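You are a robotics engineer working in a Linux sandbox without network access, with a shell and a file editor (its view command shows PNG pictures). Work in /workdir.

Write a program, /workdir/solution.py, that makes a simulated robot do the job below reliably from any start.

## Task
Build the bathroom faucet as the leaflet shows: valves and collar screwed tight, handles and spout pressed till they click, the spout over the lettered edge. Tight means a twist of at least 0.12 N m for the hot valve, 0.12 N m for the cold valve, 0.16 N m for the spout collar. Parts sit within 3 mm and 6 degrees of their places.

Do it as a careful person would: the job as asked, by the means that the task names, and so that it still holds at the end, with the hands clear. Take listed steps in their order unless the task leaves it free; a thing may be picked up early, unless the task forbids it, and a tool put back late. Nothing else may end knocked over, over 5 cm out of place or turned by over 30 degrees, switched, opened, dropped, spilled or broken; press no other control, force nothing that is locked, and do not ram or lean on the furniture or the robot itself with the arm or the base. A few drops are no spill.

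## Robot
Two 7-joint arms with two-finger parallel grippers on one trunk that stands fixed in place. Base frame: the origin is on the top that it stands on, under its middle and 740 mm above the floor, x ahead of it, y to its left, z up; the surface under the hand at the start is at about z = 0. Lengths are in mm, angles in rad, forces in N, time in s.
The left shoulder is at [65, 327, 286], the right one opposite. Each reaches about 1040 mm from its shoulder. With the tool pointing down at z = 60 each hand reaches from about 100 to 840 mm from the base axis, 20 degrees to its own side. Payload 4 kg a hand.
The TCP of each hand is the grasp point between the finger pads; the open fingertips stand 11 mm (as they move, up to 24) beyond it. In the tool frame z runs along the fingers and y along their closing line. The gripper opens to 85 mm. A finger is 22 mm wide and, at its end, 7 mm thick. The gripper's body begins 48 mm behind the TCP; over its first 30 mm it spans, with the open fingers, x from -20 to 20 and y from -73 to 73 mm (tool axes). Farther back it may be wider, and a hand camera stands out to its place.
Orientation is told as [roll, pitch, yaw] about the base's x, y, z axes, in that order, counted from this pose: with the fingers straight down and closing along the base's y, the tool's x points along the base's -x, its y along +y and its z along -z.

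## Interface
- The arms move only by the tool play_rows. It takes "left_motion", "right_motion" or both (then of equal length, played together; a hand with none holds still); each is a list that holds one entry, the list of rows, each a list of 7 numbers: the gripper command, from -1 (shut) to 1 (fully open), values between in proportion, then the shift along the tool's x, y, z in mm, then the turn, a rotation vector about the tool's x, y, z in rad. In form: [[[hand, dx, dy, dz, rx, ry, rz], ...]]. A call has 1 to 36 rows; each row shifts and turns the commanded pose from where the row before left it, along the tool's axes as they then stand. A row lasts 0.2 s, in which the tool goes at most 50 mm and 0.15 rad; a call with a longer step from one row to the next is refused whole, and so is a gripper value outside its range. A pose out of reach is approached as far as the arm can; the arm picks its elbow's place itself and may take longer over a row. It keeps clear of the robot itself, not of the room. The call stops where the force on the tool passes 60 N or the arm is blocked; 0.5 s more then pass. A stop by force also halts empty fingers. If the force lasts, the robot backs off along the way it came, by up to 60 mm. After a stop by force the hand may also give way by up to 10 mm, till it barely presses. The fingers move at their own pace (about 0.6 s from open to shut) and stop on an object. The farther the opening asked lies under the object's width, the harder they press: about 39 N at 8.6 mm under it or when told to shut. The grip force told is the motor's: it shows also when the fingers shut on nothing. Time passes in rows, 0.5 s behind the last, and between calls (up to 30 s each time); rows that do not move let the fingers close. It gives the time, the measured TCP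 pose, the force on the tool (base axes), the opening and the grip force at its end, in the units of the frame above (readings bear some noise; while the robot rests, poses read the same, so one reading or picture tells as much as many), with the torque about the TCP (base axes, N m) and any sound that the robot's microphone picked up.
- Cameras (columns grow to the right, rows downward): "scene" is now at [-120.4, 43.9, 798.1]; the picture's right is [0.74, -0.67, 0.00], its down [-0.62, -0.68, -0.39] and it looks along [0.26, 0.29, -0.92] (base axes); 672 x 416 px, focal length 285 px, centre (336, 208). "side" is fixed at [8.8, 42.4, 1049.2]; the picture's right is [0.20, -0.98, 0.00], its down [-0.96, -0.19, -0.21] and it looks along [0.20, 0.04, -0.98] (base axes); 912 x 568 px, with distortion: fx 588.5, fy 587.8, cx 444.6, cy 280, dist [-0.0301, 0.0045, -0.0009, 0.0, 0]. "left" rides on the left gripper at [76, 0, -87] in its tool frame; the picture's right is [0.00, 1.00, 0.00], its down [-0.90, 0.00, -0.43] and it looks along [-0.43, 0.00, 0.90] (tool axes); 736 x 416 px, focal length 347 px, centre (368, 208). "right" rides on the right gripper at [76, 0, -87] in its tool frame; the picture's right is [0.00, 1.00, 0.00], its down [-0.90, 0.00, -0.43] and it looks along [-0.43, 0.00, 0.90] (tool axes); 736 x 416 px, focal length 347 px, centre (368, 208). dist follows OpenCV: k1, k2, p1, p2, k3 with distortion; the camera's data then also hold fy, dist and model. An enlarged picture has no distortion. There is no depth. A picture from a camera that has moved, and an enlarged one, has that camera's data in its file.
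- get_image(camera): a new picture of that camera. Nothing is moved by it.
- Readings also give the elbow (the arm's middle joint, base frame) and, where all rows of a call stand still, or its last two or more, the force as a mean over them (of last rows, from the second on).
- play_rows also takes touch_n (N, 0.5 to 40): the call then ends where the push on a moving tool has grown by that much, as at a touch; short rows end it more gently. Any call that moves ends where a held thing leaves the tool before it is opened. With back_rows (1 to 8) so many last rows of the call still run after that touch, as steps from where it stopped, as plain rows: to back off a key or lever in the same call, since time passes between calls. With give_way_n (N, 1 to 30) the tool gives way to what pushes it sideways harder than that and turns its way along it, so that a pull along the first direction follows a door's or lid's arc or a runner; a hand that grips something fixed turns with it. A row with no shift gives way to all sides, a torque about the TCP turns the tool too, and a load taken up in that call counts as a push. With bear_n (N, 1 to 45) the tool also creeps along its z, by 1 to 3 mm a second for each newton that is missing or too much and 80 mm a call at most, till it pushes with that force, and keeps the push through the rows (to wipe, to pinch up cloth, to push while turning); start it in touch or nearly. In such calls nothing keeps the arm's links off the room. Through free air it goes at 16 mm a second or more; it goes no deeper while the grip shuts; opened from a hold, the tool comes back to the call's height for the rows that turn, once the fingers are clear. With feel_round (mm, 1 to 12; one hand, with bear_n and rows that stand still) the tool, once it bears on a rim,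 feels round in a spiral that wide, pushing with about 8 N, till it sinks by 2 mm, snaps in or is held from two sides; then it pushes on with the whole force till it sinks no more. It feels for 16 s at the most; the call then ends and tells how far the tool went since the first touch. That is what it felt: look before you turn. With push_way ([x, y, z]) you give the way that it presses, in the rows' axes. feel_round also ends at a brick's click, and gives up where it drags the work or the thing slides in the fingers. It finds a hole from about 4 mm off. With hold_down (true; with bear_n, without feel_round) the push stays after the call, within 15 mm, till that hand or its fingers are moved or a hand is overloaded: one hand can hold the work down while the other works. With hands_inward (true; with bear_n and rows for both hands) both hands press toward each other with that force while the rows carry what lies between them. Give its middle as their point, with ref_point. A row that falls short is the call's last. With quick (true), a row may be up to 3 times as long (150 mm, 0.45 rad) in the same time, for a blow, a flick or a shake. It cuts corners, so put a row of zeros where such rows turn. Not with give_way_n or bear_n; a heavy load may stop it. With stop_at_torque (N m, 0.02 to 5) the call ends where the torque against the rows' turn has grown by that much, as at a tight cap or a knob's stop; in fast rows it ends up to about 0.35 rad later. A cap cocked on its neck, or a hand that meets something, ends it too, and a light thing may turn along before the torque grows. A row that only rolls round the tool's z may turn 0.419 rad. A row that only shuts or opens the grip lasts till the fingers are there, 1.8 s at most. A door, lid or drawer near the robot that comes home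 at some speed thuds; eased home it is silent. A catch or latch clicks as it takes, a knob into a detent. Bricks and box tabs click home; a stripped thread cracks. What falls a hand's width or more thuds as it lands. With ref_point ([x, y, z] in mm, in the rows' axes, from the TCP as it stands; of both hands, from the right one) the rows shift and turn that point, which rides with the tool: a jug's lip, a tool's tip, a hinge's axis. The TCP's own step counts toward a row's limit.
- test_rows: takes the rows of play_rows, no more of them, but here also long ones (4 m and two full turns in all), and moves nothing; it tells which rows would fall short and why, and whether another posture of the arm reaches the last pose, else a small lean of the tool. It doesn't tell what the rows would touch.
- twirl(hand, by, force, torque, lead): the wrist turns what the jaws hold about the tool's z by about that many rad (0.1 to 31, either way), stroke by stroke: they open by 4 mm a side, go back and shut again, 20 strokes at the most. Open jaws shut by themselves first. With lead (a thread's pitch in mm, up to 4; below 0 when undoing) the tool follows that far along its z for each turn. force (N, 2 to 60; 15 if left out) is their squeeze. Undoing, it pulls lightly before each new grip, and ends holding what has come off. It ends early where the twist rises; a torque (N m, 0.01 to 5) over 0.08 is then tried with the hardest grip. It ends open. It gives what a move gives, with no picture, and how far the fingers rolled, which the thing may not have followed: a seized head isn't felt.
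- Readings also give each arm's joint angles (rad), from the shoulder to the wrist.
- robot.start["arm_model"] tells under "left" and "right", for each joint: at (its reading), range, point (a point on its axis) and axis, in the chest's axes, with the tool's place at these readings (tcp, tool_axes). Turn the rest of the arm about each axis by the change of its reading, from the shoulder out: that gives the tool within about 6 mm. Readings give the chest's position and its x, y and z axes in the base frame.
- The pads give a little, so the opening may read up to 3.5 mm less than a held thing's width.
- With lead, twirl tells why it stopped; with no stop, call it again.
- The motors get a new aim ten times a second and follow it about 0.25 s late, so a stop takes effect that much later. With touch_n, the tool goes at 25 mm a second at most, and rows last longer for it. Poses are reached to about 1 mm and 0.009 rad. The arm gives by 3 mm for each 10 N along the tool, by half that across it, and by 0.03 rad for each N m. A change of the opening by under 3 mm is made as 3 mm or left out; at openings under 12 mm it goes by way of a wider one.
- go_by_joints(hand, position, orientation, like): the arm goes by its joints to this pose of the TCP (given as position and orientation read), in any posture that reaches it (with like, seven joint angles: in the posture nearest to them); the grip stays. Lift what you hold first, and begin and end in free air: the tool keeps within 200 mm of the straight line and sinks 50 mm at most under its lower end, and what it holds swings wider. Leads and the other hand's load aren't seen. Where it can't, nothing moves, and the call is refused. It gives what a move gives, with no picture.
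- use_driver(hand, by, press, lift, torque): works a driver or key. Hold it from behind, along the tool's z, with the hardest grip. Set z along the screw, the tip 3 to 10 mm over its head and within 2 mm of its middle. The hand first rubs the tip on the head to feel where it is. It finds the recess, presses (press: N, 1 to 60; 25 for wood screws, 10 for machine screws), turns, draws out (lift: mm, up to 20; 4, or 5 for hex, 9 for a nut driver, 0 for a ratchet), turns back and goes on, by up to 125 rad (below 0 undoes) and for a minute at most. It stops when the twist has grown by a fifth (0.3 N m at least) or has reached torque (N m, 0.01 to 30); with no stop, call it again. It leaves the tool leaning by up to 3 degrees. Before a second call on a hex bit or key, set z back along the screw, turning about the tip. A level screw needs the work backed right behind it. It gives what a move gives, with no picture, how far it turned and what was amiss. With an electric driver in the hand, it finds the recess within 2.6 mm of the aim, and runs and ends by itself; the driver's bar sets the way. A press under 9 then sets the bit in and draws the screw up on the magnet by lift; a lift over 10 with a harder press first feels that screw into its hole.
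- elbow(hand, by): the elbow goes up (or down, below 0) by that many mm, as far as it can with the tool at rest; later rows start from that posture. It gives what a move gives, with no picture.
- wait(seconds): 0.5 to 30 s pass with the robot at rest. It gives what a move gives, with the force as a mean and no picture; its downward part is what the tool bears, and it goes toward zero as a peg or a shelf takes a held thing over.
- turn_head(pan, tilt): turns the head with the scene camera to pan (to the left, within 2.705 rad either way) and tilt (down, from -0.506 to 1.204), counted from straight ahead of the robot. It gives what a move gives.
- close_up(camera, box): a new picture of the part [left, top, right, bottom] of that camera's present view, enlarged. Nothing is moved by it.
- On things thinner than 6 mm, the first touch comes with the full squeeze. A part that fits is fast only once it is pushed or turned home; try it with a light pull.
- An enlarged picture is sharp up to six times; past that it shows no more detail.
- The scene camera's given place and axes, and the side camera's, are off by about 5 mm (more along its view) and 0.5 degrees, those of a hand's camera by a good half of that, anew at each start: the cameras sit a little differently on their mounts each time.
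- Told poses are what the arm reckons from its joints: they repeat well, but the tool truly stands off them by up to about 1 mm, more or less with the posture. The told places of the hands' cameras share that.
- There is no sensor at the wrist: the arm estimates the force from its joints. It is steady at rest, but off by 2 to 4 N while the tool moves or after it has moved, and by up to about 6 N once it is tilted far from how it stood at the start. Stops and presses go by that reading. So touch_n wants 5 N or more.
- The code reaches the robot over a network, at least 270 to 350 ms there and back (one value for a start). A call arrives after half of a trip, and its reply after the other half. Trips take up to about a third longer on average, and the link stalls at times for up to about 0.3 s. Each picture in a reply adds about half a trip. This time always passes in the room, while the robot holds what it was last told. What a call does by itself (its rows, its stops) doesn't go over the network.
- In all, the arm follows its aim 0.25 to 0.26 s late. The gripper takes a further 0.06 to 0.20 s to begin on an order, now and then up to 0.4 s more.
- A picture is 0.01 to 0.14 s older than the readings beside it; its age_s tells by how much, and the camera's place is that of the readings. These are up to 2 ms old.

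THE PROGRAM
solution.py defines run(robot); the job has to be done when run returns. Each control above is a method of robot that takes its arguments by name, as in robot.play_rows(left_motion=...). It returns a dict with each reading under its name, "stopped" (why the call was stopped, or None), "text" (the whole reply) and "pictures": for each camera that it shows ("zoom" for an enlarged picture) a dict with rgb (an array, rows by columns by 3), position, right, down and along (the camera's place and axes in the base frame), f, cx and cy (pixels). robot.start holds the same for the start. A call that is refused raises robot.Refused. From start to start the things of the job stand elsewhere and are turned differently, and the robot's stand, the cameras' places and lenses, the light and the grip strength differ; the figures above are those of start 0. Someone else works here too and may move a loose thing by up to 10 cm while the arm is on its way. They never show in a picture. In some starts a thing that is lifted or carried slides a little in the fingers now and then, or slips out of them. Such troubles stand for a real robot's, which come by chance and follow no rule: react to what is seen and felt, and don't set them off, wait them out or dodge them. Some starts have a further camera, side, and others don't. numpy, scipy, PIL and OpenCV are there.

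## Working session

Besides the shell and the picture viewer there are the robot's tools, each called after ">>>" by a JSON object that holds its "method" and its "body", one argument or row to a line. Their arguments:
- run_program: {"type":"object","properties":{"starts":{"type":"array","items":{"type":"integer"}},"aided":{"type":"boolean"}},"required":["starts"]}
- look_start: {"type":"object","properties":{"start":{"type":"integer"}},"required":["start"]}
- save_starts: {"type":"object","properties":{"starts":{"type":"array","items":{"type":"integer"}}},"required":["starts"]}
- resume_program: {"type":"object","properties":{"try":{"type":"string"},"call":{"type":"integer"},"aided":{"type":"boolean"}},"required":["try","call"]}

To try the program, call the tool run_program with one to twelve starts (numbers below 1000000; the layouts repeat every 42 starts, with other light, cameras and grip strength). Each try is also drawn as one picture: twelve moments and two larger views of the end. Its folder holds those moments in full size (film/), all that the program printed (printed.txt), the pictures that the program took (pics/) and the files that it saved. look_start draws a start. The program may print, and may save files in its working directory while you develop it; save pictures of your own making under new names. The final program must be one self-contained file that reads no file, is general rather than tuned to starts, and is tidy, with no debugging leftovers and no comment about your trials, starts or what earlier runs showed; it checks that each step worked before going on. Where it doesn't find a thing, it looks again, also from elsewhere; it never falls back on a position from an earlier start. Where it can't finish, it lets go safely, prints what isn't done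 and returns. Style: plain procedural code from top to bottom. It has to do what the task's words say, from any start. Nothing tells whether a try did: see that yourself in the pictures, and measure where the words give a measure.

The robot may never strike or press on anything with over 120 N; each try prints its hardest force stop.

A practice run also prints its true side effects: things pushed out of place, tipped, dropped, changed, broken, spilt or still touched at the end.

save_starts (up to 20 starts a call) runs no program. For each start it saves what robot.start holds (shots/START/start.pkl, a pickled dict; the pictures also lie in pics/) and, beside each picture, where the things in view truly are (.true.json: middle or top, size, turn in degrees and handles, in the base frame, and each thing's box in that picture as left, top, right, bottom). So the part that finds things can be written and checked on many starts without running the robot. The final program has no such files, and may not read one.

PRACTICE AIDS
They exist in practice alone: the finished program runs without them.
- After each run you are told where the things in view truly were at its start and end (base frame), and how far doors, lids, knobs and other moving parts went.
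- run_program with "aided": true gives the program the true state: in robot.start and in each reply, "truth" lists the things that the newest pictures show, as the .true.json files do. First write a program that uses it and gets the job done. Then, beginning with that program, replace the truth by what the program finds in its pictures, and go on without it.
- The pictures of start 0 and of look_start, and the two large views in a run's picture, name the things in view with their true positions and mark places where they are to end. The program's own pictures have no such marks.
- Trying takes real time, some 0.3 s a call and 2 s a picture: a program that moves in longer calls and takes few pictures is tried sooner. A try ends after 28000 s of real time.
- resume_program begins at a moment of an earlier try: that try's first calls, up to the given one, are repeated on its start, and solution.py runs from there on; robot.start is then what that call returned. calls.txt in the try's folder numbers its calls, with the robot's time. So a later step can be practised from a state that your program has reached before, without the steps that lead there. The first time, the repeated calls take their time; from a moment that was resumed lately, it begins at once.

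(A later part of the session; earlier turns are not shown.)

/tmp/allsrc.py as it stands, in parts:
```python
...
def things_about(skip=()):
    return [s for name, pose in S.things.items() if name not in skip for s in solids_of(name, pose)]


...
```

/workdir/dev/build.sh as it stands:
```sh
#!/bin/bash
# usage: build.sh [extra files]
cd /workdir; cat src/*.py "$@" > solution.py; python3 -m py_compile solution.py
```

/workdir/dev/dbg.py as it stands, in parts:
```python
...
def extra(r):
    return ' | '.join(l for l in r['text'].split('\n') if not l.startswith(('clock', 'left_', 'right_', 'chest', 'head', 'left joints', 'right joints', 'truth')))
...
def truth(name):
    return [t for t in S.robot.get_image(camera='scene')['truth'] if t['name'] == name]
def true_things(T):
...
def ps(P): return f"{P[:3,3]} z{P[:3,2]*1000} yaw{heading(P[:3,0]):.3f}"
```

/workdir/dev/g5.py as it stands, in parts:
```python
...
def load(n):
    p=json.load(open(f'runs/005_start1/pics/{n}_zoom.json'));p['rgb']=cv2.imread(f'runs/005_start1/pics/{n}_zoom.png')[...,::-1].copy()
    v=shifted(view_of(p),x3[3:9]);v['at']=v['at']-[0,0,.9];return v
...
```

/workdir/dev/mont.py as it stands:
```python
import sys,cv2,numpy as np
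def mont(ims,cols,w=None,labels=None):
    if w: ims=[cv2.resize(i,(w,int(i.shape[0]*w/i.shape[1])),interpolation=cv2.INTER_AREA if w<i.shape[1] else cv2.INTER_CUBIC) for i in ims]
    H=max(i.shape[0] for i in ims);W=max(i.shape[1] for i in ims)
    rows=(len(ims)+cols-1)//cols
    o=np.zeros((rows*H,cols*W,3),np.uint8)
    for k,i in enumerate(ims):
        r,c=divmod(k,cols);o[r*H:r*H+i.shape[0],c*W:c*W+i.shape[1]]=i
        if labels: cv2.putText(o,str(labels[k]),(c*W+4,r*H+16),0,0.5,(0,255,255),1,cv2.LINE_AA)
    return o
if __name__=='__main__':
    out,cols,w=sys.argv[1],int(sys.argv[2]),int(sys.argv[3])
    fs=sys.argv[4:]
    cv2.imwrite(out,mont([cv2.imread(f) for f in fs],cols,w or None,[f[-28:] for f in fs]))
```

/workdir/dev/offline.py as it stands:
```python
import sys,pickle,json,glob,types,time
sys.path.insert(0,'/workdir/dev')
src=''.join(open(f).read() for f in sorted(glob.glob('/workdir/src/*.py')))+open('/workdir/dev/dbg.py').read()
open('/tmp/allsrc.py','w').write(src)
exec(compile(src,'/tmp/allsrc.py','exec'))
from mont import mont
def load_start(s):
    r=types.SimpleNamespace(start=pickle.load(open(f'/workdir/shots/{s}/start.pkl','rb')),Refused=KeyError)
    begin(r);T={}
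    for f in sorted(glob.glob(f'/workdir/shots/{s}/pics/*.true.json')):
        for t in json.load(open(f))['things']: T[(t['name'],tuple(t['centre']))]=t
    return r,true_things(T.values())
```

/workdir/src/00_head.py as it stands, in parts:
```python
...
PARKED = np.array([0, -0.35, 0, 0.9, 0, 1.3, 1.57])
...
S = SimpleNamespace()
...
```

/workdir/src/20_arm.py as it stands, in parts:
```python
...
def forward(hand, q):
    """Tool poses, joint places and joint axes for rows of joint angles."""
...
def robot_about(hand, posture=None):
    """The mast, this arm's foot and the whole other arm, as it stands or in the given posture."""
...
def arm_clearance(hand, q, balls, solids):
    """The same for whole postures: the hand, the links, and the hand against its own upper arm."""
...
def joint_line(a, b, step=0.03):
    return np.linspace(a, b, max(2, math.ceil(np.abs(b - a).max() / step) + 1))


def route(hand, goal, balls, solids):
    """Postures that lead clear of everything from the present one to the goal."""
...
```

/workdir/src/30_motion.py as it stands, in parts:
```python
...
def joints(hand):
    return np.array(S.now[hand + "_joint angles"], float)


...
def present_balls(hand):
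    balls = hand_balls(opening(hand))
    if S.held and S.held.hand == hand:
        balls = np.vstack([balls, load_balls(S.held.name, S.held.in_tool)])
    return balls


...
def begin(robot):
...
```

>>> {"method": "run_program", "body": {
  "starts": [0,3,5,7,12,18,21,30,33,37,41,10],
  "aided": true
}}

```text
start 0: the program ran to its end; ended at 46 s after 25 calls; force stops 0; side effects: none; picture: runs/016_start0/film.png
truly, at the start (base frame, mm): valve cover middle [117.0, 139.0, 19.0], turned -64.0 degrees; valve cover middle [291.0, 535.0, 19.0], turned -70.0 degrees; plug rod middle [270.0, -76.0, 41.0], turned -79.0 degrees; hot valve middle [363.0, 355.0, 12.0], turned -28.0 degrees; hot faucet handle middle [166.0, -127.0, 13.0], turned -179.0 degrees; cold faucet handle middle [334.0, 183.0, 13.0], turned 41.0 degrees; spout collar middle [282.0, 412.0, 13.0], turned 43.0 degrees; faucet spout middle [221.0, -9.0, 80.0], turned -79.0 degrees; leaflet middle [528.0, 207.0, 133.0], turned -90.0 degrees; spout block middle [263.0, -37.0, 17.0], turned -79.0 degrees; valve block middle [162.0, 465.0, 10.0], turned -90.0 degrees
truly, at the end (base frame, mm): valve cover middle [117.0, 139.0, 19.0], turned -64.0 degrees; valve cover middle [291.0, 535.0, 19.0], turned -70.0 degrees; plug rod middle [270.0, -76.0, 41.0], turned -79.0 degrees; hot valve middle [363.0, 355.0, 12.0], turned -28.0 degrees; hot faucet handle middle [166.0, -127.0, 13.0], turned -179.0 degrees; cold faucet handle middle [334.0, 183.0, 13.0], turned 41.0 degrees; spout collar middle [282.0, 412.0, 13.0], turned 43.0 degrees; faucet spout middle [221.0, -9.0, 80.0], turned -79.0 degrees
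parked t6.7 p[377.8, 328.6, 863.7] o[-1.291, -0.004, 1.573] F[-1.3, 1.9, 0.4] T[-0.07, 0.01, -0.35] w85.2 g0.0 q7=1.555 
parked t10.4 p[377.2, -328.6, 863.4] o[1.29, 0.0, -1.569] F[-2.6, 1.8, -1.9] T[0.21, -0.31, -0.41] w85.2 g0.1 q7=1.562 
[] 
clock 45.4

start 3: the program crashed; ended at 9 s after 3 calls; force stops 0; side effects: none; picture: runs/016_start3/film.png
truly, at the start (base frame, mm): valve cover middle [141.0, 129.0, 19.0], turned -169.0 degrees; valve cover middle [221.0, 76.0, 19.0], turned 176.0 degrees; plug rod middle [658.0, -24.0, 41.0], turned -22.0 degrees; hot valve middle [271.0, -180.0, 12.0], turned -2.0 degrees; hot faucet handle middle [381.0, 131.0, 13.0], turned 160.0 degrees; cold valve middle [65.0, 105.0, 12.0], turned -32.0 degrees; cold faucet handle middle [741.0, -164.0, 13.0], turned -138.0 degrees; spout collar middle [137.0, -15.0, 13.0], turned 57.0 degrees; faucet spout middle [575.0, -29.0, 80.0], turned -22.0 degrees; leaflet middle [446.0, 295.0, 133.0], turned -7.0 degrees; spout block middle [621.0, -9.0, 17.0], turned -22.0 degrees; valve block middle [135.0, -88.0, 10.0], turned 0.0 degrees
truly, at the end (base frame, mm): valve cover middle [141.0, 129.0, 19.0], turned -169.0 degrees; valve cover middle [221.0, 76.0, 19.0], turned 176.0 degrees; plug rod middle [658.0, -24.0, 41.0], turned -22.0 degrees; hot valve middle [271.0, -180.0, 12.0], turned -2.0 degrees; hot faucet handle middle [381.0, 131.0, 13.0], turned 160.0 degrees; cold valve middle [65.0, 105.0, 12.0], turned -32.0 degrees; cold faucet handle middle [741.0, -164.0, 13.0], turned -138.0 degrees; spout collar middle [137.0, -15.0, 13.0], turned 57.0 degrees; faucet spout middle [575.0, -29.0, 80.0], turned -22.0 degrees; spout block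 middle [621.0, -9.0, 17.0], turned -22.0 degrees; valve block middle [135.0, -88.0, 10.0], turned 0.0 degrees
clock 8.5
Traceback (most recent call last):
  File "solution.py", line 968, in run
    for h in HANDS: park(h); brief(h, 'parked')
                    ~~~~^^^
  File "solution.py", line 511, in park
    travel(hand, np.r_[PARKED[:6], math.copysign(PARKED[6], joints(hand)[6])])
    ~~~~~~^^^^^^^^^^^^^^^^^^^^^^^^^^^^^^^^^^^^^^^^^^^^^^^^^^^^^^^^^^^^^^^^^^^^
  File "solution.py", line 483, in travel
    hop(hand, posture)
    ~~~^^^^^^^^^^^^^^^
  File "solution.py", line 506, in hop
    hop(hand, posture, splits - 1)
    ~~~^^^^^^^^^^^^^^^^^^^^^^^^^^^
  File "solution.py", line 503, in hop
    raise Trouble(f"the {hand} arm was stopped: {reply['stopped']}")
<run_path>.Trouble: the left arm was stopped: stopped (left hand): the arm was blocked; the commanded pose is now the measured one

start 5: the program ran to its end; ended at 46 s after 25 calls; force stops 0; side effects: none; picture: runs/016_start5/film.png
truly, at the start (base frame, mm): valve cover middle [150.0, 177.0, 19.0], turned 151.0 degrees; valve cover middle [414.0, 307.0, 19.0], turned 145.0 degrees; plug rod middle [293.0, -84.0, 41.0], turned -85.0 degrees; hot valve middle [377.0, 155.0, 18.0], turned -94.0 degrees; hot faucet handle middle [435.0, 80.0, 13.0], turned 15.0 degrees; cold valve middle [144.0, 308.0, 12.0], turned 151.0 degrees; cold faucet handle middle [64.0, 186.0, 13.0], turned -38.0 degrees; spout collar middle [443.0, 488.0, 13.0], turned 102.0 degrees; faucet spout middle [251.0, -13.0, 80.0], turned -85.0 degrees; spout block middle [290.0, -45.0, 17.0], turned -85.0 degrees; leaflet middle [613.0, 229.0, 133.0], turned -97.0 degrees; valve block middle [262.0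, 415.0, 10.0], turned -90.0 degrees
truly, at the end (base frame, mm): valve cover middle [150.0, 177.0, 19.0], turned 151.0 degrees; valve cover middle [414.0, 307.0, 19.0], turned 145.0 degrees; plug rod middle [293.0, -84.0, 41.0], turned -85.0 degrees; hot valve middle [377.0, 155.0, 18.0], turned -94.0 degrees; hot faucet handle middle [435.0, 80.0, 13.0], turned 15.0 degrees; cold valve middle [144.0, 308.0, 12.0], turned 151.0 degrees; cold faucet handle middle [64.0, 186.0, 13.0], turned -38.0 degrees; spout collar middle [443.0, 488.0, 13.0], turned 102.0 degrees; faucet spout middle [251.0, -13.0, 80.0], turned -85.0 degrees
parked t6.5 p[377.3, 329.0, 863.4] o[-1.292, 0.004, 1.573] F[-2.2, -0.3, -2.3] T[-0.47, -0.55, 0.05] w85.2 g0.1 q7=1.553 
parked t9.9 p[377.9, -329.1, 863.0] o[1.295, 0.002, -1.572] F[0.7, 0.4, 1.9] T[0.15, 0.28, -0.2] w85.2 g0.1 q7=1.553 
[] 
clock 45.7

start 7: the program ran to its end; ended at 45 s after 25 calls; force stops 0; side effects: none; picture: runs/016_start7/film.png
truly, at the start (base frame, mm): valve cover middle [409.0, 234.0, 19.0], turned 23.0 degrees; valve cover middle [479.0, -38.0, 19.0], turned 165.0 degrees; plug rod middle [316.0, -217.0, 41.0], turned -107.0 degrees; hot valve middle [419.0, 154.0, 12.0], turned 33.0 degrees; hot faucet handle middle [155.0, -54.0, 13.0], turned 164.0 degrees; cold valve middle [374.0, 52.0, 19.0], turned -88.0 degrees; cold faucet handle middle [208.0, 155.0, 13.0], turned -168.0 degrees; spout collar middle [152.0, 373.0, 13.0], turned 66.0 degrees; faucet spout middle [304.0, -135.0, 80.0], turned -107.0 degrees; spout block middle [328.0, -179.0, 17.0], turned -107.0 degrees; valve block middle [262.0, 315.0, 10.0], turned -90.0 degrees; leaflet middle [643.0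, 113.0, 133.0], turned -96.0 degrees
truly, at the end (base frame, mm): valve cover middle [409.0, 234.0, 19.0], turned 23.0 degrees; valve cover middle [479.0, -38.0, 19.0], turned 165.0 degrees; plug rod middle [316.0, -217.0, 41.0], turned -107.0 degrees; hot valve middle [419.0, 154.0, 12.0], turned 33.0 degrees; hot faucet handle middle [155.0, -54.0, 13.0], turned 164.0 degrees; cold valve middle [374.0, 52.0, 19.0], turned -88.0 degrees; cold faucet handle middle [208.0, 155.0, 13.0], turned -168.0 degrees; spout collar middle [152.0, 373.0, 13.0], turned 66.0 degrees; faucet spout middle [304.0, -135.0, 80.0], turned -107.0 degrees
parked t4.9 p[377.6, 328.8, 864.1] o[-1.288, 0.0, 1.573] F[-0.6, -3.2, 2.9] T[0.13, 0.45, 0.37] w85.2 g0.0 q7=1.559 
parked t8.6 p[377.6, -329.4, 863.7] o[1.292, -0.002, -1.569] F[-2.0, 1.9, -0.7] T[0.35, -0.04, -0.54] w85.2 g0.0 q7=1.564 
[] 
clock 44.6

start 12: the program ran to its end; ended at 46 s after 26 calls; force stops 0; side effects: none; picture: runs/016_start12/film.png
truly, at the start (base frame, mm): valve cover middle [367.0, 396.0, 19.0], turned -94.0 degrees; valve cover middle [134.0, 430.0, 19.0], turned 38.0 degrees; plug rod middle [312.0, -9.0, 41.0], turned -97.0 degrees; hot faucet handle middle [445.0, 272.0, 13.0], turned -6.0 degrees; cold valve middle [379.0, 230.0, 12.0], turned -74.0 degrees; cold faucet handle middle [100.0, 45.0, 13.0], turned -107.0 degrees; spout collar middle [334.0, 499.0, 13.0], turned -118.0 degrees; faucet spout middle [285.0, 70.0, 80.0], turned -97.0 degrees; spout block middle [317.0, 31.0, 17.0], turned -97.0 degrees; leaflet middle [597.0, 339.0, 133.0], turned -88.0 degrees; valve block middle [212.0, 515.0, 10.0], turned -90.0 degrees
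truly, at the end (base frame, mm): valve cover middle [367.0, 396.0, 19.0], turned -94.0 degrees; valve cover middle [134.0, 430.0, 19.0], turned 38.0 degrees; plug rod middle [312.0, -9.0, 41.0], turned -97.0 degrees; hot faucet handle middle [445.0, 272.0, 13.0], turned -6.0 degrees; cold valve middle [379.0, 230.0, 12.0], turned -74.0 degrees; cold faucet handle middle [100.0, 45.0, 13.0], turned -107.0 degrees; spout collar middle [334.0, 499.0, 13.0], turned -118.0 degrees; faucet spout middle [285.0, 70.0, 80.0], turned -97.0 degrees
parked t4.4 p[377.6, 328.2, 863.8] o[1.29, -0.002, -1.573] F[0.6, 0.4, 1.0] T[-0.04, 0.02, -0.06] w85.3 g0.1 q7=-1.571 
parked t8.1 p[377.1, -329.2, 864.2] o[1.292, 0.003, -1.571] F[0.1, 0.1, -3.0] T[-0.01, -0.27, 0.14] w85.3 g0.0 q7=1.557 
[] 
clock 45.4

start 18: the program ran to its end; ended at 44 s after 26 calls; force stops 0; side effects: none; picture: runs/016_start18/film.png
truly, at the start (base frame, mm): valve cover middle [43.0, 237.0, 19.0], turned 17.0 degrees; valve cover middle [311.0, 512.0, 19.0], turned 89.0 degrees; plug rod middle [164.0, -36.0, 41.0], turned -122.0 degrees; hot valve middle [282.0, 394.0, 12.0], turned -122.0 degrees; hot faucet handle middle [321.0, 117.0, 13.0], turned 101.0 degrees; cold valve middle [305.0, 230.0, 12.0], turned 43.0 degrees; cold faucet handle middle [308.0, 47.0, 13.0], turned 106.0 degrees; spout collar middle [69.0, 453.0, 13.0], turned -142.0 degrees; faucet spout middle [173.0, 47.0, 80.0], turned -122.0 degrees; leaflet middle [539.0, 166.0, 133.0], turned -90.0 degrees; spout block middle [185.0, -2.0, 17.0], turned -122.0 degrees; valve block middle [162.0, 465.0, 10.0], turned -90.0 degrees
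truly, at the end (base frame, mm): valve cover middle [43.0, 237.0, 19.0], turned 17.0 degrees; valve cover middle [311.0, 512.0, 19.0], turned 89.0 degrees; plug rod middle [164.0, -36.0, 41.0], turned -122.0 degrees; hot valve middle [282.0, 394.0, 12.0], turned -122.0 degrees; hot faucet handle middle [321.0, 117.0, 13.0], turned 101.0 degrees; cold valve middle [305.0, 230.0, 12.0], turned 43.0 degrees; cold faucet handle middle [308.0, 47.0, 13.0], turned 106.0 degrees; spout collar middle [69.0, 453.0, 13.0], turned -142.0 degrees; faucet spout middle [173.0, 47.0, 80.0], turned -122.0 degrees
parked t4.2 p[377.0, 329.3, 863.4] o[1.292, 0.005, -1.569] F[-1.4, -0.8, -1.2] T[0.1, -0.07, 0.2] w85.2 g0.0 q7=-1.564 
parked t7.4 p[377.5, -329.3, 863.7] o[1.29, -0.001, -1.573] F[0.5, -2.8, 1.3] T[0.38, 0.08, 0.12] w85.2 g0.0 q7=1.557 
[] 
clock 43.5

start 21: the program ran to its end; ended at 44 s after 26 calls; force stops 0; side effects: none; picture: runs/016_start21/film.png
truly, at the start (base frame, mm): valve cover middle [367.0, 584.0, 19.0], turned 121.0 degrees; valve cover middle [245.0, 612.0, 19.0], turned 4.0 degrees; plug rod middle [310.0, -81.0, 41.0], turned -117.0 degrees; hot valve middle [11.0, 433.0, 12.0], turned -98.0 degrees; hot faucet handle middle [9.0, 199.0, 13.0], turned 29.0 degrees; cold valve middle [264.0, 83.0, 12.0], turned 109.0 degrees; cold faucet handle middle [116.0, -36.0, 13.0], turned -60.0 degrees; spout collar middle [338.0, 304.0, 13.0], turned -112.0 degrees; faucet spout middle [312.0, 3.0, 80.0], turned -117.0 degrees; spout block middle [328.0, -45.0, 17.0], turned -117.0 degrees; leaflet middle [519.0, 260.0, 133.0], turned -92.0 degrees; valve block middle [212.0, 465.0, 10.0], turned -90.0 degrees
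truly, at the end (base frame, mm): valve cover middle [367.0, 584.0, 19.0], turned 121.0 degrees; valve cover middle [245.0, 612.0, 19.0], turned 4.0 degrees; plug rod middle [310.0, -81.0, 41.0], turned -117.0 degrees; hot valve middle [11.0, 433.0, 12.0], turned -98.0 degrees; hot faucet handle middle [9.0, 199.0, 13.0], turned 29.0 degrees; cold valve middle [264.0, 83.0, 12.0], turned 109.0 degrees; cold faucet handle middle [116.0, -36.0, 13.0], turned -60.0 degrees; spout collar middle [338.0, 304.0, 13.0], turned -112.0 degrees; faucet spout middle [312.0, 3.0, 80.0], turned -117.0 degrees
parked t4.4 p[377.3, 328.8, 863.6] o[1.292, 0.002, -1.569] F[1.9, 1.8, -0.1] T[-0.26, 0.09, -0.05] w85.3 g0.1 q7=-1.58 
parked t8.0 p[377.8, -328.7, 863.7] o[1.286, 0.002, -1.574] F[-0.2, 3.9, 2.3] T[-0.01, 0.16, -0.69] w85.3 g0.0 q7=1.555 
[] 
clock 44.0

start 30: the program ran to its end; ended at 47 s after 25 calls; force stops 0; side effects: none; picture: runs/016_start30/film.png
truly, at the start (base frame, mm): valve cover middle [385.0, 369.0, 19.0], turned -60.0 degrees; valve cover middle [56.0, 130.0, 19.0], turned 74.0 degrees; plug rod middle [337.0, -334.0, 41.0], turned -98.0 degrees; hot valve middle [522.0, 157.0, 12.0], turned 11.0 degrees; hot faucet handle middle [234.0, -176.0, 13.0], turned -4.0 degrees; cold valve middle [219.0, 41.0, 12.0], turned 146.0 degrees; cold faucet handle middle [104.0, -225.0, 13.0], turned -11.0 degrees; spout collar middle [140.0, 62.0, 13.0], turned -62.0 degrees; faucet spout middle [312.0, -255.0, 80.0], turned -98.0 degrees; leaflet middle [608.0, -134.0, 133.0], turned -80.0 degrees; spout block middle [343.0, -294.0, 17.0], turned -98.0 degrees; valve block middle [262.0, 215.0, 10.0], turned -90.0 degrees
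truly, at the end (base frame, mm): valve cover middle [385.0, 369.0, 19.0], turned -60.0 degrees; valve cover middle [56.0, 130.0, 19.0], turned 74.0 degrees; plug rod middle [337.0, -334.0, 41.0], turned -98.0 degrees; hot valve middle [522.0, 157.0, 12.0], turned 11.0 degrees; hot faucet handle middle [234.0, -176.0, 13.0], turned -4.0 degrees; cold valve middle [219.0, 41.0, 12.0], turned 146.0 degrees; cold faucet handle middle [104.0, -225.0, 13.0], turned -11.0 degrees; spout collar middle [140.0, 62.0, 13.0], turned -62.0 degrees; faucet spout middle [312.0, -255.0, 80.0], turned -98.0 degrees
parked t4.3 p[376.9, 329.1, 863.7] o[-1.293, 0.0, 1.574] F[1.3, -1.8, 0.8] T[-0.07, 0.09, 0.1] w85.1 g0.1 q7=1.567 
parked t10.2 p[377.5, -328.3, 863.5] o[1.29, -0.002, -1.566] F[-0.8, -2.6, 1.2] T[0.31, 0.21, 0.43] w85.1 g0.0 q7=1.567 
[] 
clock 46.5

start 33: the program ran to its end; ended at 44 s after 25 calls; force stops 0; side effects: none; picture: runs/016_start33/film.png
truly, at the start (base frame, mm): valve cover middle [306.0, 293.0, 19.0], turned 178.0 degrees; valve cover middle [86.0, 241.0, 19.0], turned 93.0 degrees; plug rod middle [258.0, -294.0, 41.0], turned -62.0 degrees; hot valve middle [28.0, 102.0, 12.0], turned 122.0 degrees; hot faucet handle middle [144.0, 115.0, 13.0], turned 170.0 degrees; cold valve middle [92.0, 29.0, 12.0], turned -100.0 degrees; cold faucet handle middle [385.0, -163.0, 13.0], turned 10.0 degrees; spout collar middle [392.0, 315.0, 13.0], turned -173.0 degrees; faucet spout middle [191.0, -244.0, 80.0], turned -62.0 degrees; leaflet middle [589.0, 133.0, 133.0], turned -91.0 degrees; spout block middle [240.0, -258.0, 17.0], turned -62.0 degrees; valve block middle [212.0, 265.0, 10.0], turned -90.0 degrees
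truly, at the end (base frame, mm): valve cover middle [306.0, 293.0, 19.0], turned 178.0 degrees; valve cover middle [86.0, 241.0, 19.0], turned 93.0 degrees; plug rod middle [258.0, -294.0, 41.0], turned -62.0 degrees; hot valve middle [28.0, 102.0, 12.0], turned 122.0 degrees; hot faucet handle middle [144.0, 115.0, 13.0], turned 170.0 degrees; cold valve middle [92.0, 29.0, 12.0], turned -100.0 degrees; cold faucet handle middle [385.0, -163.0, 13.0], turned 10.0 degrees; spout collar middle [392.0, 315.0, 13.0], turned -173.0 degrees; faucet spout middle [191.0, -244.0, 80.0], turned -62.0 degrees
parked t4.1 p[377.8, 329.2, 864.1] o[-1.291, 0.0, 1.574] F[0.3, 2.2, 0.5] T[-0.36, 0.21, -0.43] w85.2 g0.1 q7=1.562 
parked t8.4 p[377.5, -329.1, 863.6] o[1.29, 0.0, -1.574] F[0.7, -1.9, 0.0] T[0.1, 0.06, 0.25] w85.2 g0.2 q7=1.562 
[] 
clock 44.0

start 37: the program ran to its end; ended at 48 s after 27 calls; force stops 0; side effects: none; picture: runs/016_start37/film.png
truly, at the start (base frame, mm): valve cover middle [382.0, 492.0, 19.0], turned 12.0 degrees; valve cover middle [276.0, 600.0, 19.0], turned -33.0 degrees; plug rod middle [428.0, -17.0, 41.0], turned -63.0 degrees; hot valve middle [147.0, 500.0, 12.0], turned 135.0 degrees; hot faucet handle middle [476.0, -122.0, 13.0], turned 75.0 degrees; cold valve middle [356.0, 397.0, 12.0], turned -72.0 degrees; cold faucet handle middle [416.0, 313.0, 13.0], turned 82.0 degrees; spout collar middle [162.0, 371.0, 13.0], turned -58.0 degrees; faucet spout middle [362.0, 33.0, 80.0], turned -63.0 degrees; spout block middle [410.0, 18.0, 17.0], turned -63.0 degrees; valve block middle [262.0, 465.0, 10.0], turned -90.0 degrees; leaflet middle [638.0, 154.0, 133.0], turned -95.0 degrees
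truly, at the end (base frame, mm): valve cover middle [382.0, 492.0, 19.0], turned 12.0 degrees; valve cover middle [276.0, 600.0, 19.0], turned -33.0 degrees; plug rod middle [428.0, -17.0, 41.0], turned -63.0 degrees; hot faucet handle middle [476.0, -122.0, 13.0], turned 75.0 degrees; cold valve middle [356.0, 397.0, 12.0], turned -72.0 degrees; cold faucet handle middle [416.0, 313.0, 13.0], turned 82.0 degrees; spout collar middle [162.0, 371.0, 13.0], turned -58.0 degrees; faucet spout middle [362.0, 33.0, 80.0], turned -63.0 degrees
parked t6.7 p[377.6, 327.9, 863.8] o[1.288, 0.002, -1.566] F[1.3, 1.2, -1.1] T[-0.1, 0.09, 0.13] w85.3 g0.1 q7=-1.56 
parked t10.2 p[377.0, -329.2, 864.6] o[1.293, 0.002, -1.574] F[2.9, 0.8, 0.1] T[0.18, 0.19, -0.15] w85.3 g0.0 q7=1.555 
[] 
clock 47.7

start 41: the program ran to its end; ended at 55 s after 26 calls; force stops 0; side effects: none; picture: runs/016_start41/film.png
truly, at the start (base frame, mm): valve cover middle [466.0, -139.0, 19.0], turned -35.0 degrees; valve cover middle [355.0, -221.0, 19.0], turned -154.0 degrees; plug rod middle [720.0, -36.0, 41.0], turned 24.0 degrees; hot valve middle [479.0, 79.0, 12.0], turned 123.0 degrees; hot faucet handle middle [585.0, 65.0, 13.0], turned 87.0 degrees; cold valve middle [319.0, -72.0, 12.0], turned -161.0 degrees; cold faucet handle middle [789.0, -226.0, 13.0], turned -83.0 degrees; spout collar middle [270.0, -189.0, 13.0], turned -6.0 degrees; faucet spout middle [665.0, -99.0, 80.0], turned 24.0 degrees; leaflet middle [446.0, 291.0, 133.0], turned 1.0 degrees; valve block middle [235.0, -88.0, 10.0], turned 0.0 degrees; spout block middle [683.0, -53.0, 17.0], turned 24.0 degrees
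truly, at the end (base frame, mm): valve cover middle [466.0, -139.0, 19.0], turned -35.0 degrees; valve cover middle [355.0, -221.0, 19.0], turned -154.0 degrees; plug rod middle [720.0, -36.0, 41.0], turned 24.0 degrees; hot valve middle [479.0, 79.0, 12.0], turned 123.0 degrees; hot faucet handle middle [585.0, 65.0, 13.0], turned 87.0 degrees; cold valve middle [319.0, -72.0, 12.0], turned -161.0 degrees; cold faucet handle middle [789.0, -226.0, 13.0], turned -83.0 degrees; spout collar middle [270.0, -189.0, 13.0], turned -6.0 degrees; faucet spout middle [665.0, -99.0, 80.0], turned 24.0 degrees
parked t9.1 p[378.7, 327.8, 863.2] o[-1.29, 0.002, 1.574] F[0.1, 1.1, 0.9] T[-0.35, 0.46, 0.26] w85.0 g0.1 q7=1.553 
parked t15.5 p[378.4, -328.4, 863.3] o[1.29, -0.004, -1.573] F[2.8, -1.1, -1.6] T[0.2, -0.16, 0.31] w85.0 g0.0 q7=1.557 
[] 
no view 150 520
no view 380 420
clock 54.8

start 10: the program ran to its end; ended at 44 s after 25 calls; force stops 0; side effects: none; picture: runs/016_start10/film.png
truly, at the start (base frame, mm): valve cover middle [377.0, 236.0, 19.0], turned -59.0 degrees; valve cover middle [436.0, 74.0, 19.0], turned -23.0 degrees; plug rod middle [387.0, -192.0, 41.0], turned -64.0 degrees; hot valve middle [395.0, 385.0, 12.0], turned 166.0 degrees; hot faucet handle middle [240.0, -254.0, 13.0], turned -98.0 degrees; cold valve middle [217.0, -20.0, 12.0], turned 35.0 degrees; cold faucet handle middle [480.0, 5.0, 13.0], turned -120.0 degrees; spout collar middle [168.0, 186.0, 13.0], turned 170.0 degrees; faucet spout middle [322.0, -140.0, 80.0], turned -64.0 degrees; spout block middle [370.0, -156.0, 17.0], turned -64.0 degrees; leaflet middle [661.0, 82.0, 133.0], turned -90.0 degrees; valve block middle [262.0, 315.0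, 10.0], turned -90.0 degrees
truly, at the end (base frame, mm): valve cover middle [377.0, 236.0, 19.0], turned -59.0 degrees; valve cover middle [436.0, 74.0, 19.0], turned -23.0 degrees; plug rod middle [387.0, -192.0, 41.0], turned -64.0 degrees; hot valve middle [395.0, 385.0, 12.0], turned 166.0 degrees; hot faucet handle middle [240.0, -254.0, 13.0], turned -98.0 degrees; cold valve middle [217.0, -20.0, 12.0], turned 35.0 degrees; cold faucet handle middle [480.0, 5.0, 13.0], turned -120.0 degrees; spout collar middle [168.0, 186.0, 13.0], turned 170.0 degrees; faucet spout middle [322.0, -140.0, 80.0], turned -64.0 degrees
parked t4.1 p[377.6, 329.4, 863.3] o[-1.29, 0.002, 1.571] F[-0.8, 1.5, -0.2] T[-0.32, -0.28, -0.02] w85.2 g0.0 q7=1.557 
parked t8.1 p[377.8, -328.6, 863.6] o[1.291, 0.004, -1.567] F[0.3, -0.8, 0.4] T[0.19, -0.14, 0.06] w85.2 g0.0 q7=1.564 
[] 
clock 43.8
```

```bash
cd /workdir; cat runs/016_start3/calls.txt; ls runs/016_start3 runs/016_start3/film runs/016_start3/pics; python3 - <<'EOF'
import sys; sys.path.insert(0,'dev')
from offline import *
r,T=load_start(3); S.things=T
print({k:ps(v) for k,v in T.items() if k in('plate','wall','leaflet')})
print(joints('left'), S.now['left_position'], S.now['left_elbow'])
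goal=np.r_[PARKED[:6], math.copysign(PARKED[6], joints('left')[6])]
w=route('left',goal,present_balls('left'),things_about()+robot_about('left'))
print(w)
for q in joint_line(joints('left'),w[0],.2):
    t,p,_=forward('left',q); print(q,t[0,:3,3],p[0,3],p[0,5],arm_clearance('left',q[None],present_balls('left'),things_about()+robot_about('left')))
EOF
```

```text
1 0.2 s close_up
2 3.9 s go_by_joints
3 8.5 s go_by_joints
runs/016_start3:
calls.txt
film
film.png
log.pkl
pics
printed.txt
solution.py
truth.pkl

runs/016_start3/film:
00_0s.png
01_0s.png
02_0s.png
03_8s.png
04_8s.png
05_8s.png
06_8s.png
07_8s.png
08_8s.png
09_9s.png
10_9s.png
11_9s.png

runs/016_start3/pics:
000_left.json
000_left.png
000_right.json
000_right.png
000_scene.json
000_scene.png
000_side.json
000_side.png
001_zoom.json
001_zoom.png
{'leaflet': '[434.3  199.72   0.  ] z[   0.    0. 1000.] yaw1.449', 'plate': '[370. -48.   0.] z[   0.    0. 1000.] yaw1.571', 'wall': '[370. 422.   0.] z[   0.    0. 1000.] yaw1.571'}
[-0.27  0.19 -0.7   1.66  0.13  1.34  2.69] [405.0, 217.5, 318.1] [132.0, 357.1, 700.1]
[array([-0.14, -0.77, -0.1 ,  1.15, -0.55,  0.  ,  2.39]), array([ 0.  , -0.35,  0.  ,  0.9 ,  0.  ,  1.3 ,  1.57])]
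[-0.27  0.19 -0.7   1.66  0.13  1.34  2.69] [405.52 217.72 318.49] [132.48 357.34 699.47] [405.1  217.91 627.99] [-1.34]
[-0.25  0.06 -0.62  1.58  0.03  1.15  2.65] [472.25 183.8  398.81] [ 78.03 341.41 706.09] [368.96 223.5  687.85] [14.59]
[-0.23 -0.08 -0.53  1.51 -0.06  0.96  2.61] [517.44 161.93 517.84] [ 22.69 327.48 704.93] [318.72 229.46 745.31] [27.06]
[-0.22 -0.22 -0.44  1.44 -0.16  0.76  2.56] [522.85 153.66 666.64] [-32.46 315.81 696.04] [254.47 236.05 796.94] [31.96]
[-0.2  -0.35 -0.36  1.37 -0.26  0.57  2.52] [474.92 159.95 828.36] [-86.33 306.58 679.58] [177.15 243.65 839.22] [34.]
[-0.18 -0.49 -0.27  1.29 -0.35  0.38  2.48] [368.16 181.16 980.7 ] [-137.87  299.89  655.87] [ 88.59 252.7  868.85] [34.]
[-0.16 -0.63 -0.18  1.22 -0.45  0.19  2.43] [ 207.08  216.94 1099.95] [-186.04  295.74  625.33] [ -8.56 263.64 882.9 ] [34.]
[-0.14 -0.77 -0.1   1.15 -0.55  0.    2.39] [   6.08  265.92 1165.43] [-229.88  294.08  588.55] [-110.89  276.79  879.09] [32.18]
```

View /workdir/runs/016_start3/film.png

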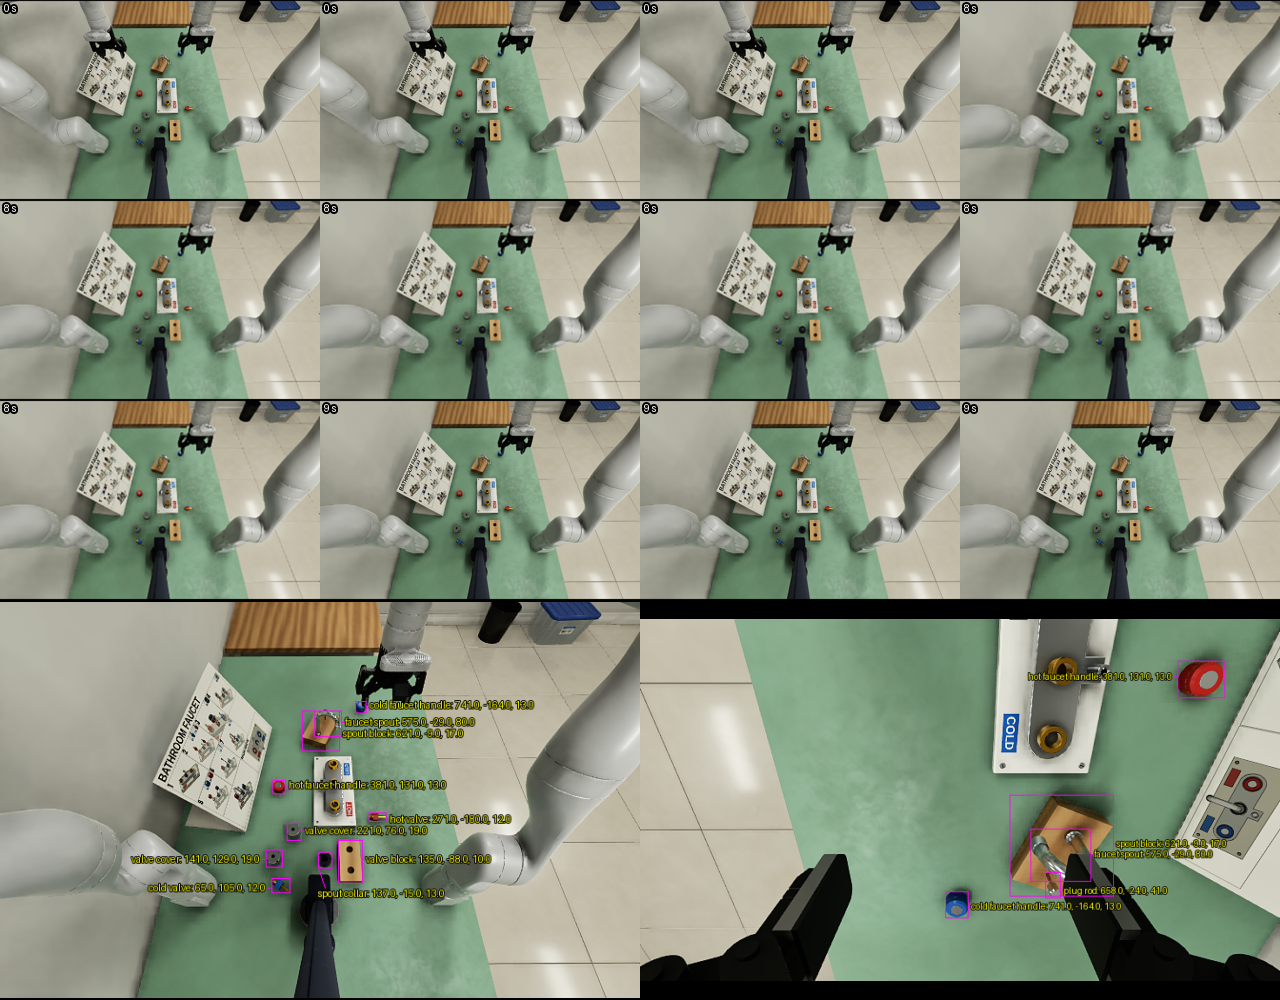

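```bash
cd /workdir && cat > dev/exp_f.py <<'EOF'


def run(robot):
    begin(robot)
    print(joints('left'), S.now['left_position'], S.now['left_force'], S.now['left_elbow'])
    print(extra(robot.start)[:600])
    ims = []
    for pan, tilt in ((2.0, 0), (2.7, 0.1), (1.2, -.2), (0, -.1), (-1.5, 0), (-2.7, .2)):
        robot.turn_head(pan=pan, tilt=tilt)
        ims.append(robot.get_image(camera='scene')['pictures']['scene']['rgb'])
    cv2.imwrite('round.jpg', np.vstack([np.hstack(ims[k:k+2]) for k in (0, 2, 4)])[..., ::-1])
EOF
dev/build.sh dev/dbg.py dev/exp_lib.py dev/exp_f.py
```

```text
(no output)
```

>>> {"method": "resume_program", "body": {
  "try": "016_start3",
  "call": 3
}}

```text
start 3: the program ran to its end; ended at 25 s after 12 calls; force stops 0; side effects: none; picture: runs/017_start3/film.png
truly, at the start (base frame, mm): valve cover middle [141.0, 129.0, 19.0], turned -169.0 degrees; valve cover middle [221.0, 76.0, 19.0], turned 176.0 degrees; plug rod middle [658.0, -24.0, 41.0], turned -22.0 degrees; hot valve middle [271.0, -180.0, 12.0], turned -2.0 degrees; hot faucet handle middle [381.0, 131.0, 13.0], turned 160.0 degrees; cold valve middle [65.0, 105.0, 12.0], turned -32.0 degrees; cold faucet handle middle [741.0, -164.0, 13.0], turned -138.0 degrees; spout collar middle [137.0, -15.0, 13.0], turned 57.0 degrees; faucet spout middle [575.0, -29.0, 80.0], turned -22.0 degrees; leaflet middle [446.0, 295.0, 133.0], turned -7.0 degrees; spout block middle [621.0, -9.0, 17.0], turned -22.0 degrees; valve block middle [135.0, -88.0, 10.0], turned 0.0 degrees
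truly, at the end (base frame, mm): valve cover middle [141.0, 129.0, 19.0], turned -169.0 degrees; valve cover middle [221.0, 76.0, 19.0], turned 176.0 degrees; plug rod middle [658.0, -24.0, 41.0], turned -22.0 degrees; hot valve middle [271.0, -180.0, 12.0], turned -2.0 degrees; hot faucet handle middle [381.0, 131.0, 13.0], turned 160.0 degrees; cold valve middle [65.0, 105.0, 12.0], turned -32.0 degrees; cold faucet handle middle [741.0, -164.0, 13.0], turned -138.0 degrees; spout collar middle [137.0, -15.0, 13.0], turned 57.0 degrees; faucet spout middle [575.0, -29.0, 80.0], turned -22.0 degrees; spout block middle [621.0, -9.0, 17.0], turned -22.0 degrees; valve block middle [135.0, -88.0, 10.0], turned 0.0 degrees
[-0.86 -0.3  -0.04  1.13 -1.33  1.1   2.58] [437.5, 328.1, 941.3] [2.8, 0.7, -1.3] [-26.1, 238.9, 688.0]
the left forearm leant on something, up to 17 N | stops so far: 1 | stopped (left hand): the arm was blocked; the commanded pose is now the measured one
```

```bash
cd /workdir && cat > dev/exp_f.py <<'EOF'


def run(robot):
    begin(robot)
    print(joints('left'), S.now['left_position'], S.now['left_force'], S.now['left_elbow'])
    print(extra(robot.start)[:600])
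EOF
dev/build.sh dev/dbg.py dev/exp_lib.py dev/exp_f.py; python3 - <<'EOF'
import sys; sys.path.insert(0,'dev')
from offline import *
TT,st=pickle.load(open('runs/016_start3/truth.pkl','rb'))
r=types.SimpleNamespace(start=st); begin(r); S.things=true_things(TT)
print(joints('left'), list(S.things))
goal=np.r_[PARKED[:6], math.copysign(PARKED[6], joints('left')[6])]
w=route('left',goal,present_balls('left'),things_about()+robot_about('left'))
print(w)
q=np.array([-0.86,-0.3,-0.04,1.13,-1.33,1.1,2.58]); print(forward('left',q)[1], arm_clearance('left',q[None],present_balls('left'),things_about()+robot_about('left')))
EOF
```

```text
[-0.27  0.19 -0.7   1.66  0.13  1.34  2.69] ['first cover', 'second cover', 'rod', 'hot valve', 'hot handle', 'cold valve', 'cold handle', 'collar', 'spout', 'leaflet', 'spout block', 'valve block', 'plate', 'wall']
[array([-0.14, -0.77, -0.1 ,  1.15, -0.55,  0.  ,  2.39]), array([ 0.  , -0.35,  0.  ,  0.9 ,  0.  ,  1.3 ,  1.57])]
[[[ 60.1  330.   157.5 ]
  [ 56.05 333.55 285.8 ]
  [ 10.61 290.53 486.79]
  [-25.27 239.1  687.67]
  [ 85.38 346.22 828.2 ]
  [139.2  402.84 899.82]
  [300.08 362.46 923.1 ]]] [-42.8]
```

>>> {"method": "resume_program", "body": {
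  "try": "016_start3",
  "call": 2
}}

```text
start 3: the program ran to its end; ended at 4 s after 0 calls; force stops 0; side effects: none; picture: runs/018_start3/film.png
truly, at the start (base frame, mm): valve cover middle [141.0, 129.0, 19.0], turned -169.0 degrees; valve cover middle [221.0, 76.0, 19.0], turned 176.0 degrees; plug rod middle [658.0, -24.0, 41.0], turned -22.0 degrees; hot valve middle [271.0, -180.0, 12.0], turned -2.0 degrees; hot faucet handle middle [381.0, 131.0, 13.0], turned 160.0 degrees; cold valve middle [65.0, 105.0, 12.0], turned -32.0 degrees; cold faucet handle middle [741.0, -164.0, 13.0], turned -138.0 degrees; spout collar middle [137.0, -15.0, 13.0], turned 57.0 degrees; faucet spout middle [575.0, -29.0, 80.0], turned -22.0 degrees; leaflet middle [446.0, 295.0, 133.0], turned -7.0 degrees; spout block middle [621.0, -9.0, 17.0], turned -22.0 degrees; valve block middle [135.0, -88.0, 10.0], turned 0.0 degrees
truly, at the end (base frame, mm): valve cover middle [141.0, 129.0, 19.0], turned -169.0 degrees; valve cover middle [221.0, 76.0, 19.0], turned 176.0 degrees; plug rod middle [658.0, -24.0, 41.0], turned -22.0 degrees; hot valve middle [271.0, -180.0, 12.0], turned -2.0 degrees; hot faucet handle middle [381.0, 131.0, 13.0], turned 160.0 degrees; cold valve middle [65.0, 105.0, 12.0], turned -32.0 degrees; cold faucet handle middle [741.0, -164.0, 13.0], turned -138.0 degrees; spout collar middle [137.0, -15.0, 13.0], turned 57.0 degrees; faucet spout middle [575.0, -29.0, 80.0], turned -22.0 degrees; spout block middle [621.0, -9.0, 17.0], turned -22.0 degrees; valve block middle [135.0, -88.0, 10.0], turned 0.0 degrees
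[-0.18 -0.29 -0.39  1.41 -0.18  0.66  2.52] [505.7, 154.7, 747.2] [0.7, 1.0, -0.1] [-60.1, 312.9, 689.0]
```

View /workdir/runs/017_start3/round.jpg

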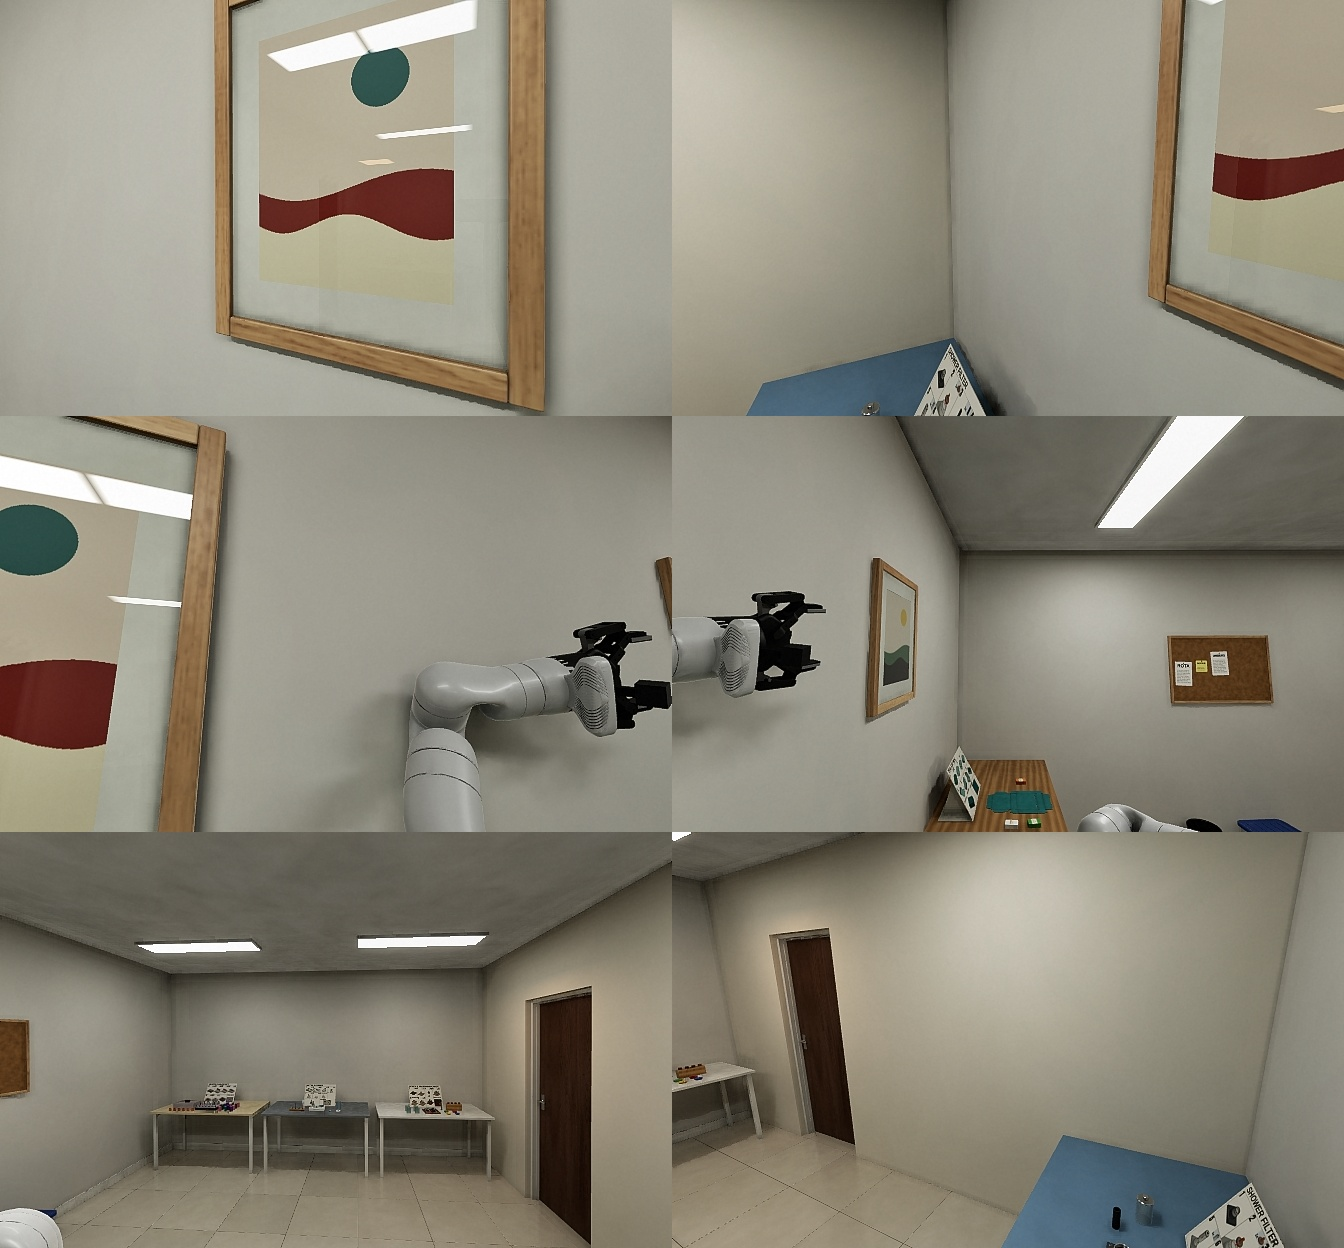

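```bash
cd /workdir
python3 - <<'EOF'
import pickle,cv2,numpy as np
L=pickle.load(open('/workdir/runs/016_start21/log.pkl','rb'))
print([(l['tag'],l['rgb'].shape,round(l['f'])) for l in L])
ims=[cv2.resize(l['rgb'],(620,370),interpolation=cv2.INTER_AREA) for l in L[1:13]]
cv2.imwrite('/workdir/view/a.png',np.vstack([np.hstack(ims[k:k+3]) for k in (0,3,6,9)])[...,::-1])
EOF
```

```text
[('start', (416, 672, 3), 309), ('plate0', (416, 672, 3), 1096), ('head', (416, 672, 3), 309), ('tile', (416, 672, 3), 804), ('tile', (416, 672, 3), 804), ('tile', (416, 672, 3), 804), ('tile', (416, 672, 3), 925), ('tile', (416, 672, 3), 925), ('tile', (416, 672, 3), 925), ('hand left', (416, 736, 3), 347), ('hand left', (416, 736, 3), 347), ('hand left', (416, 736, 3), 347), ('hand right', (416, 736, 3), 347), ('hand right', (416, 736, 3), 347)]
```

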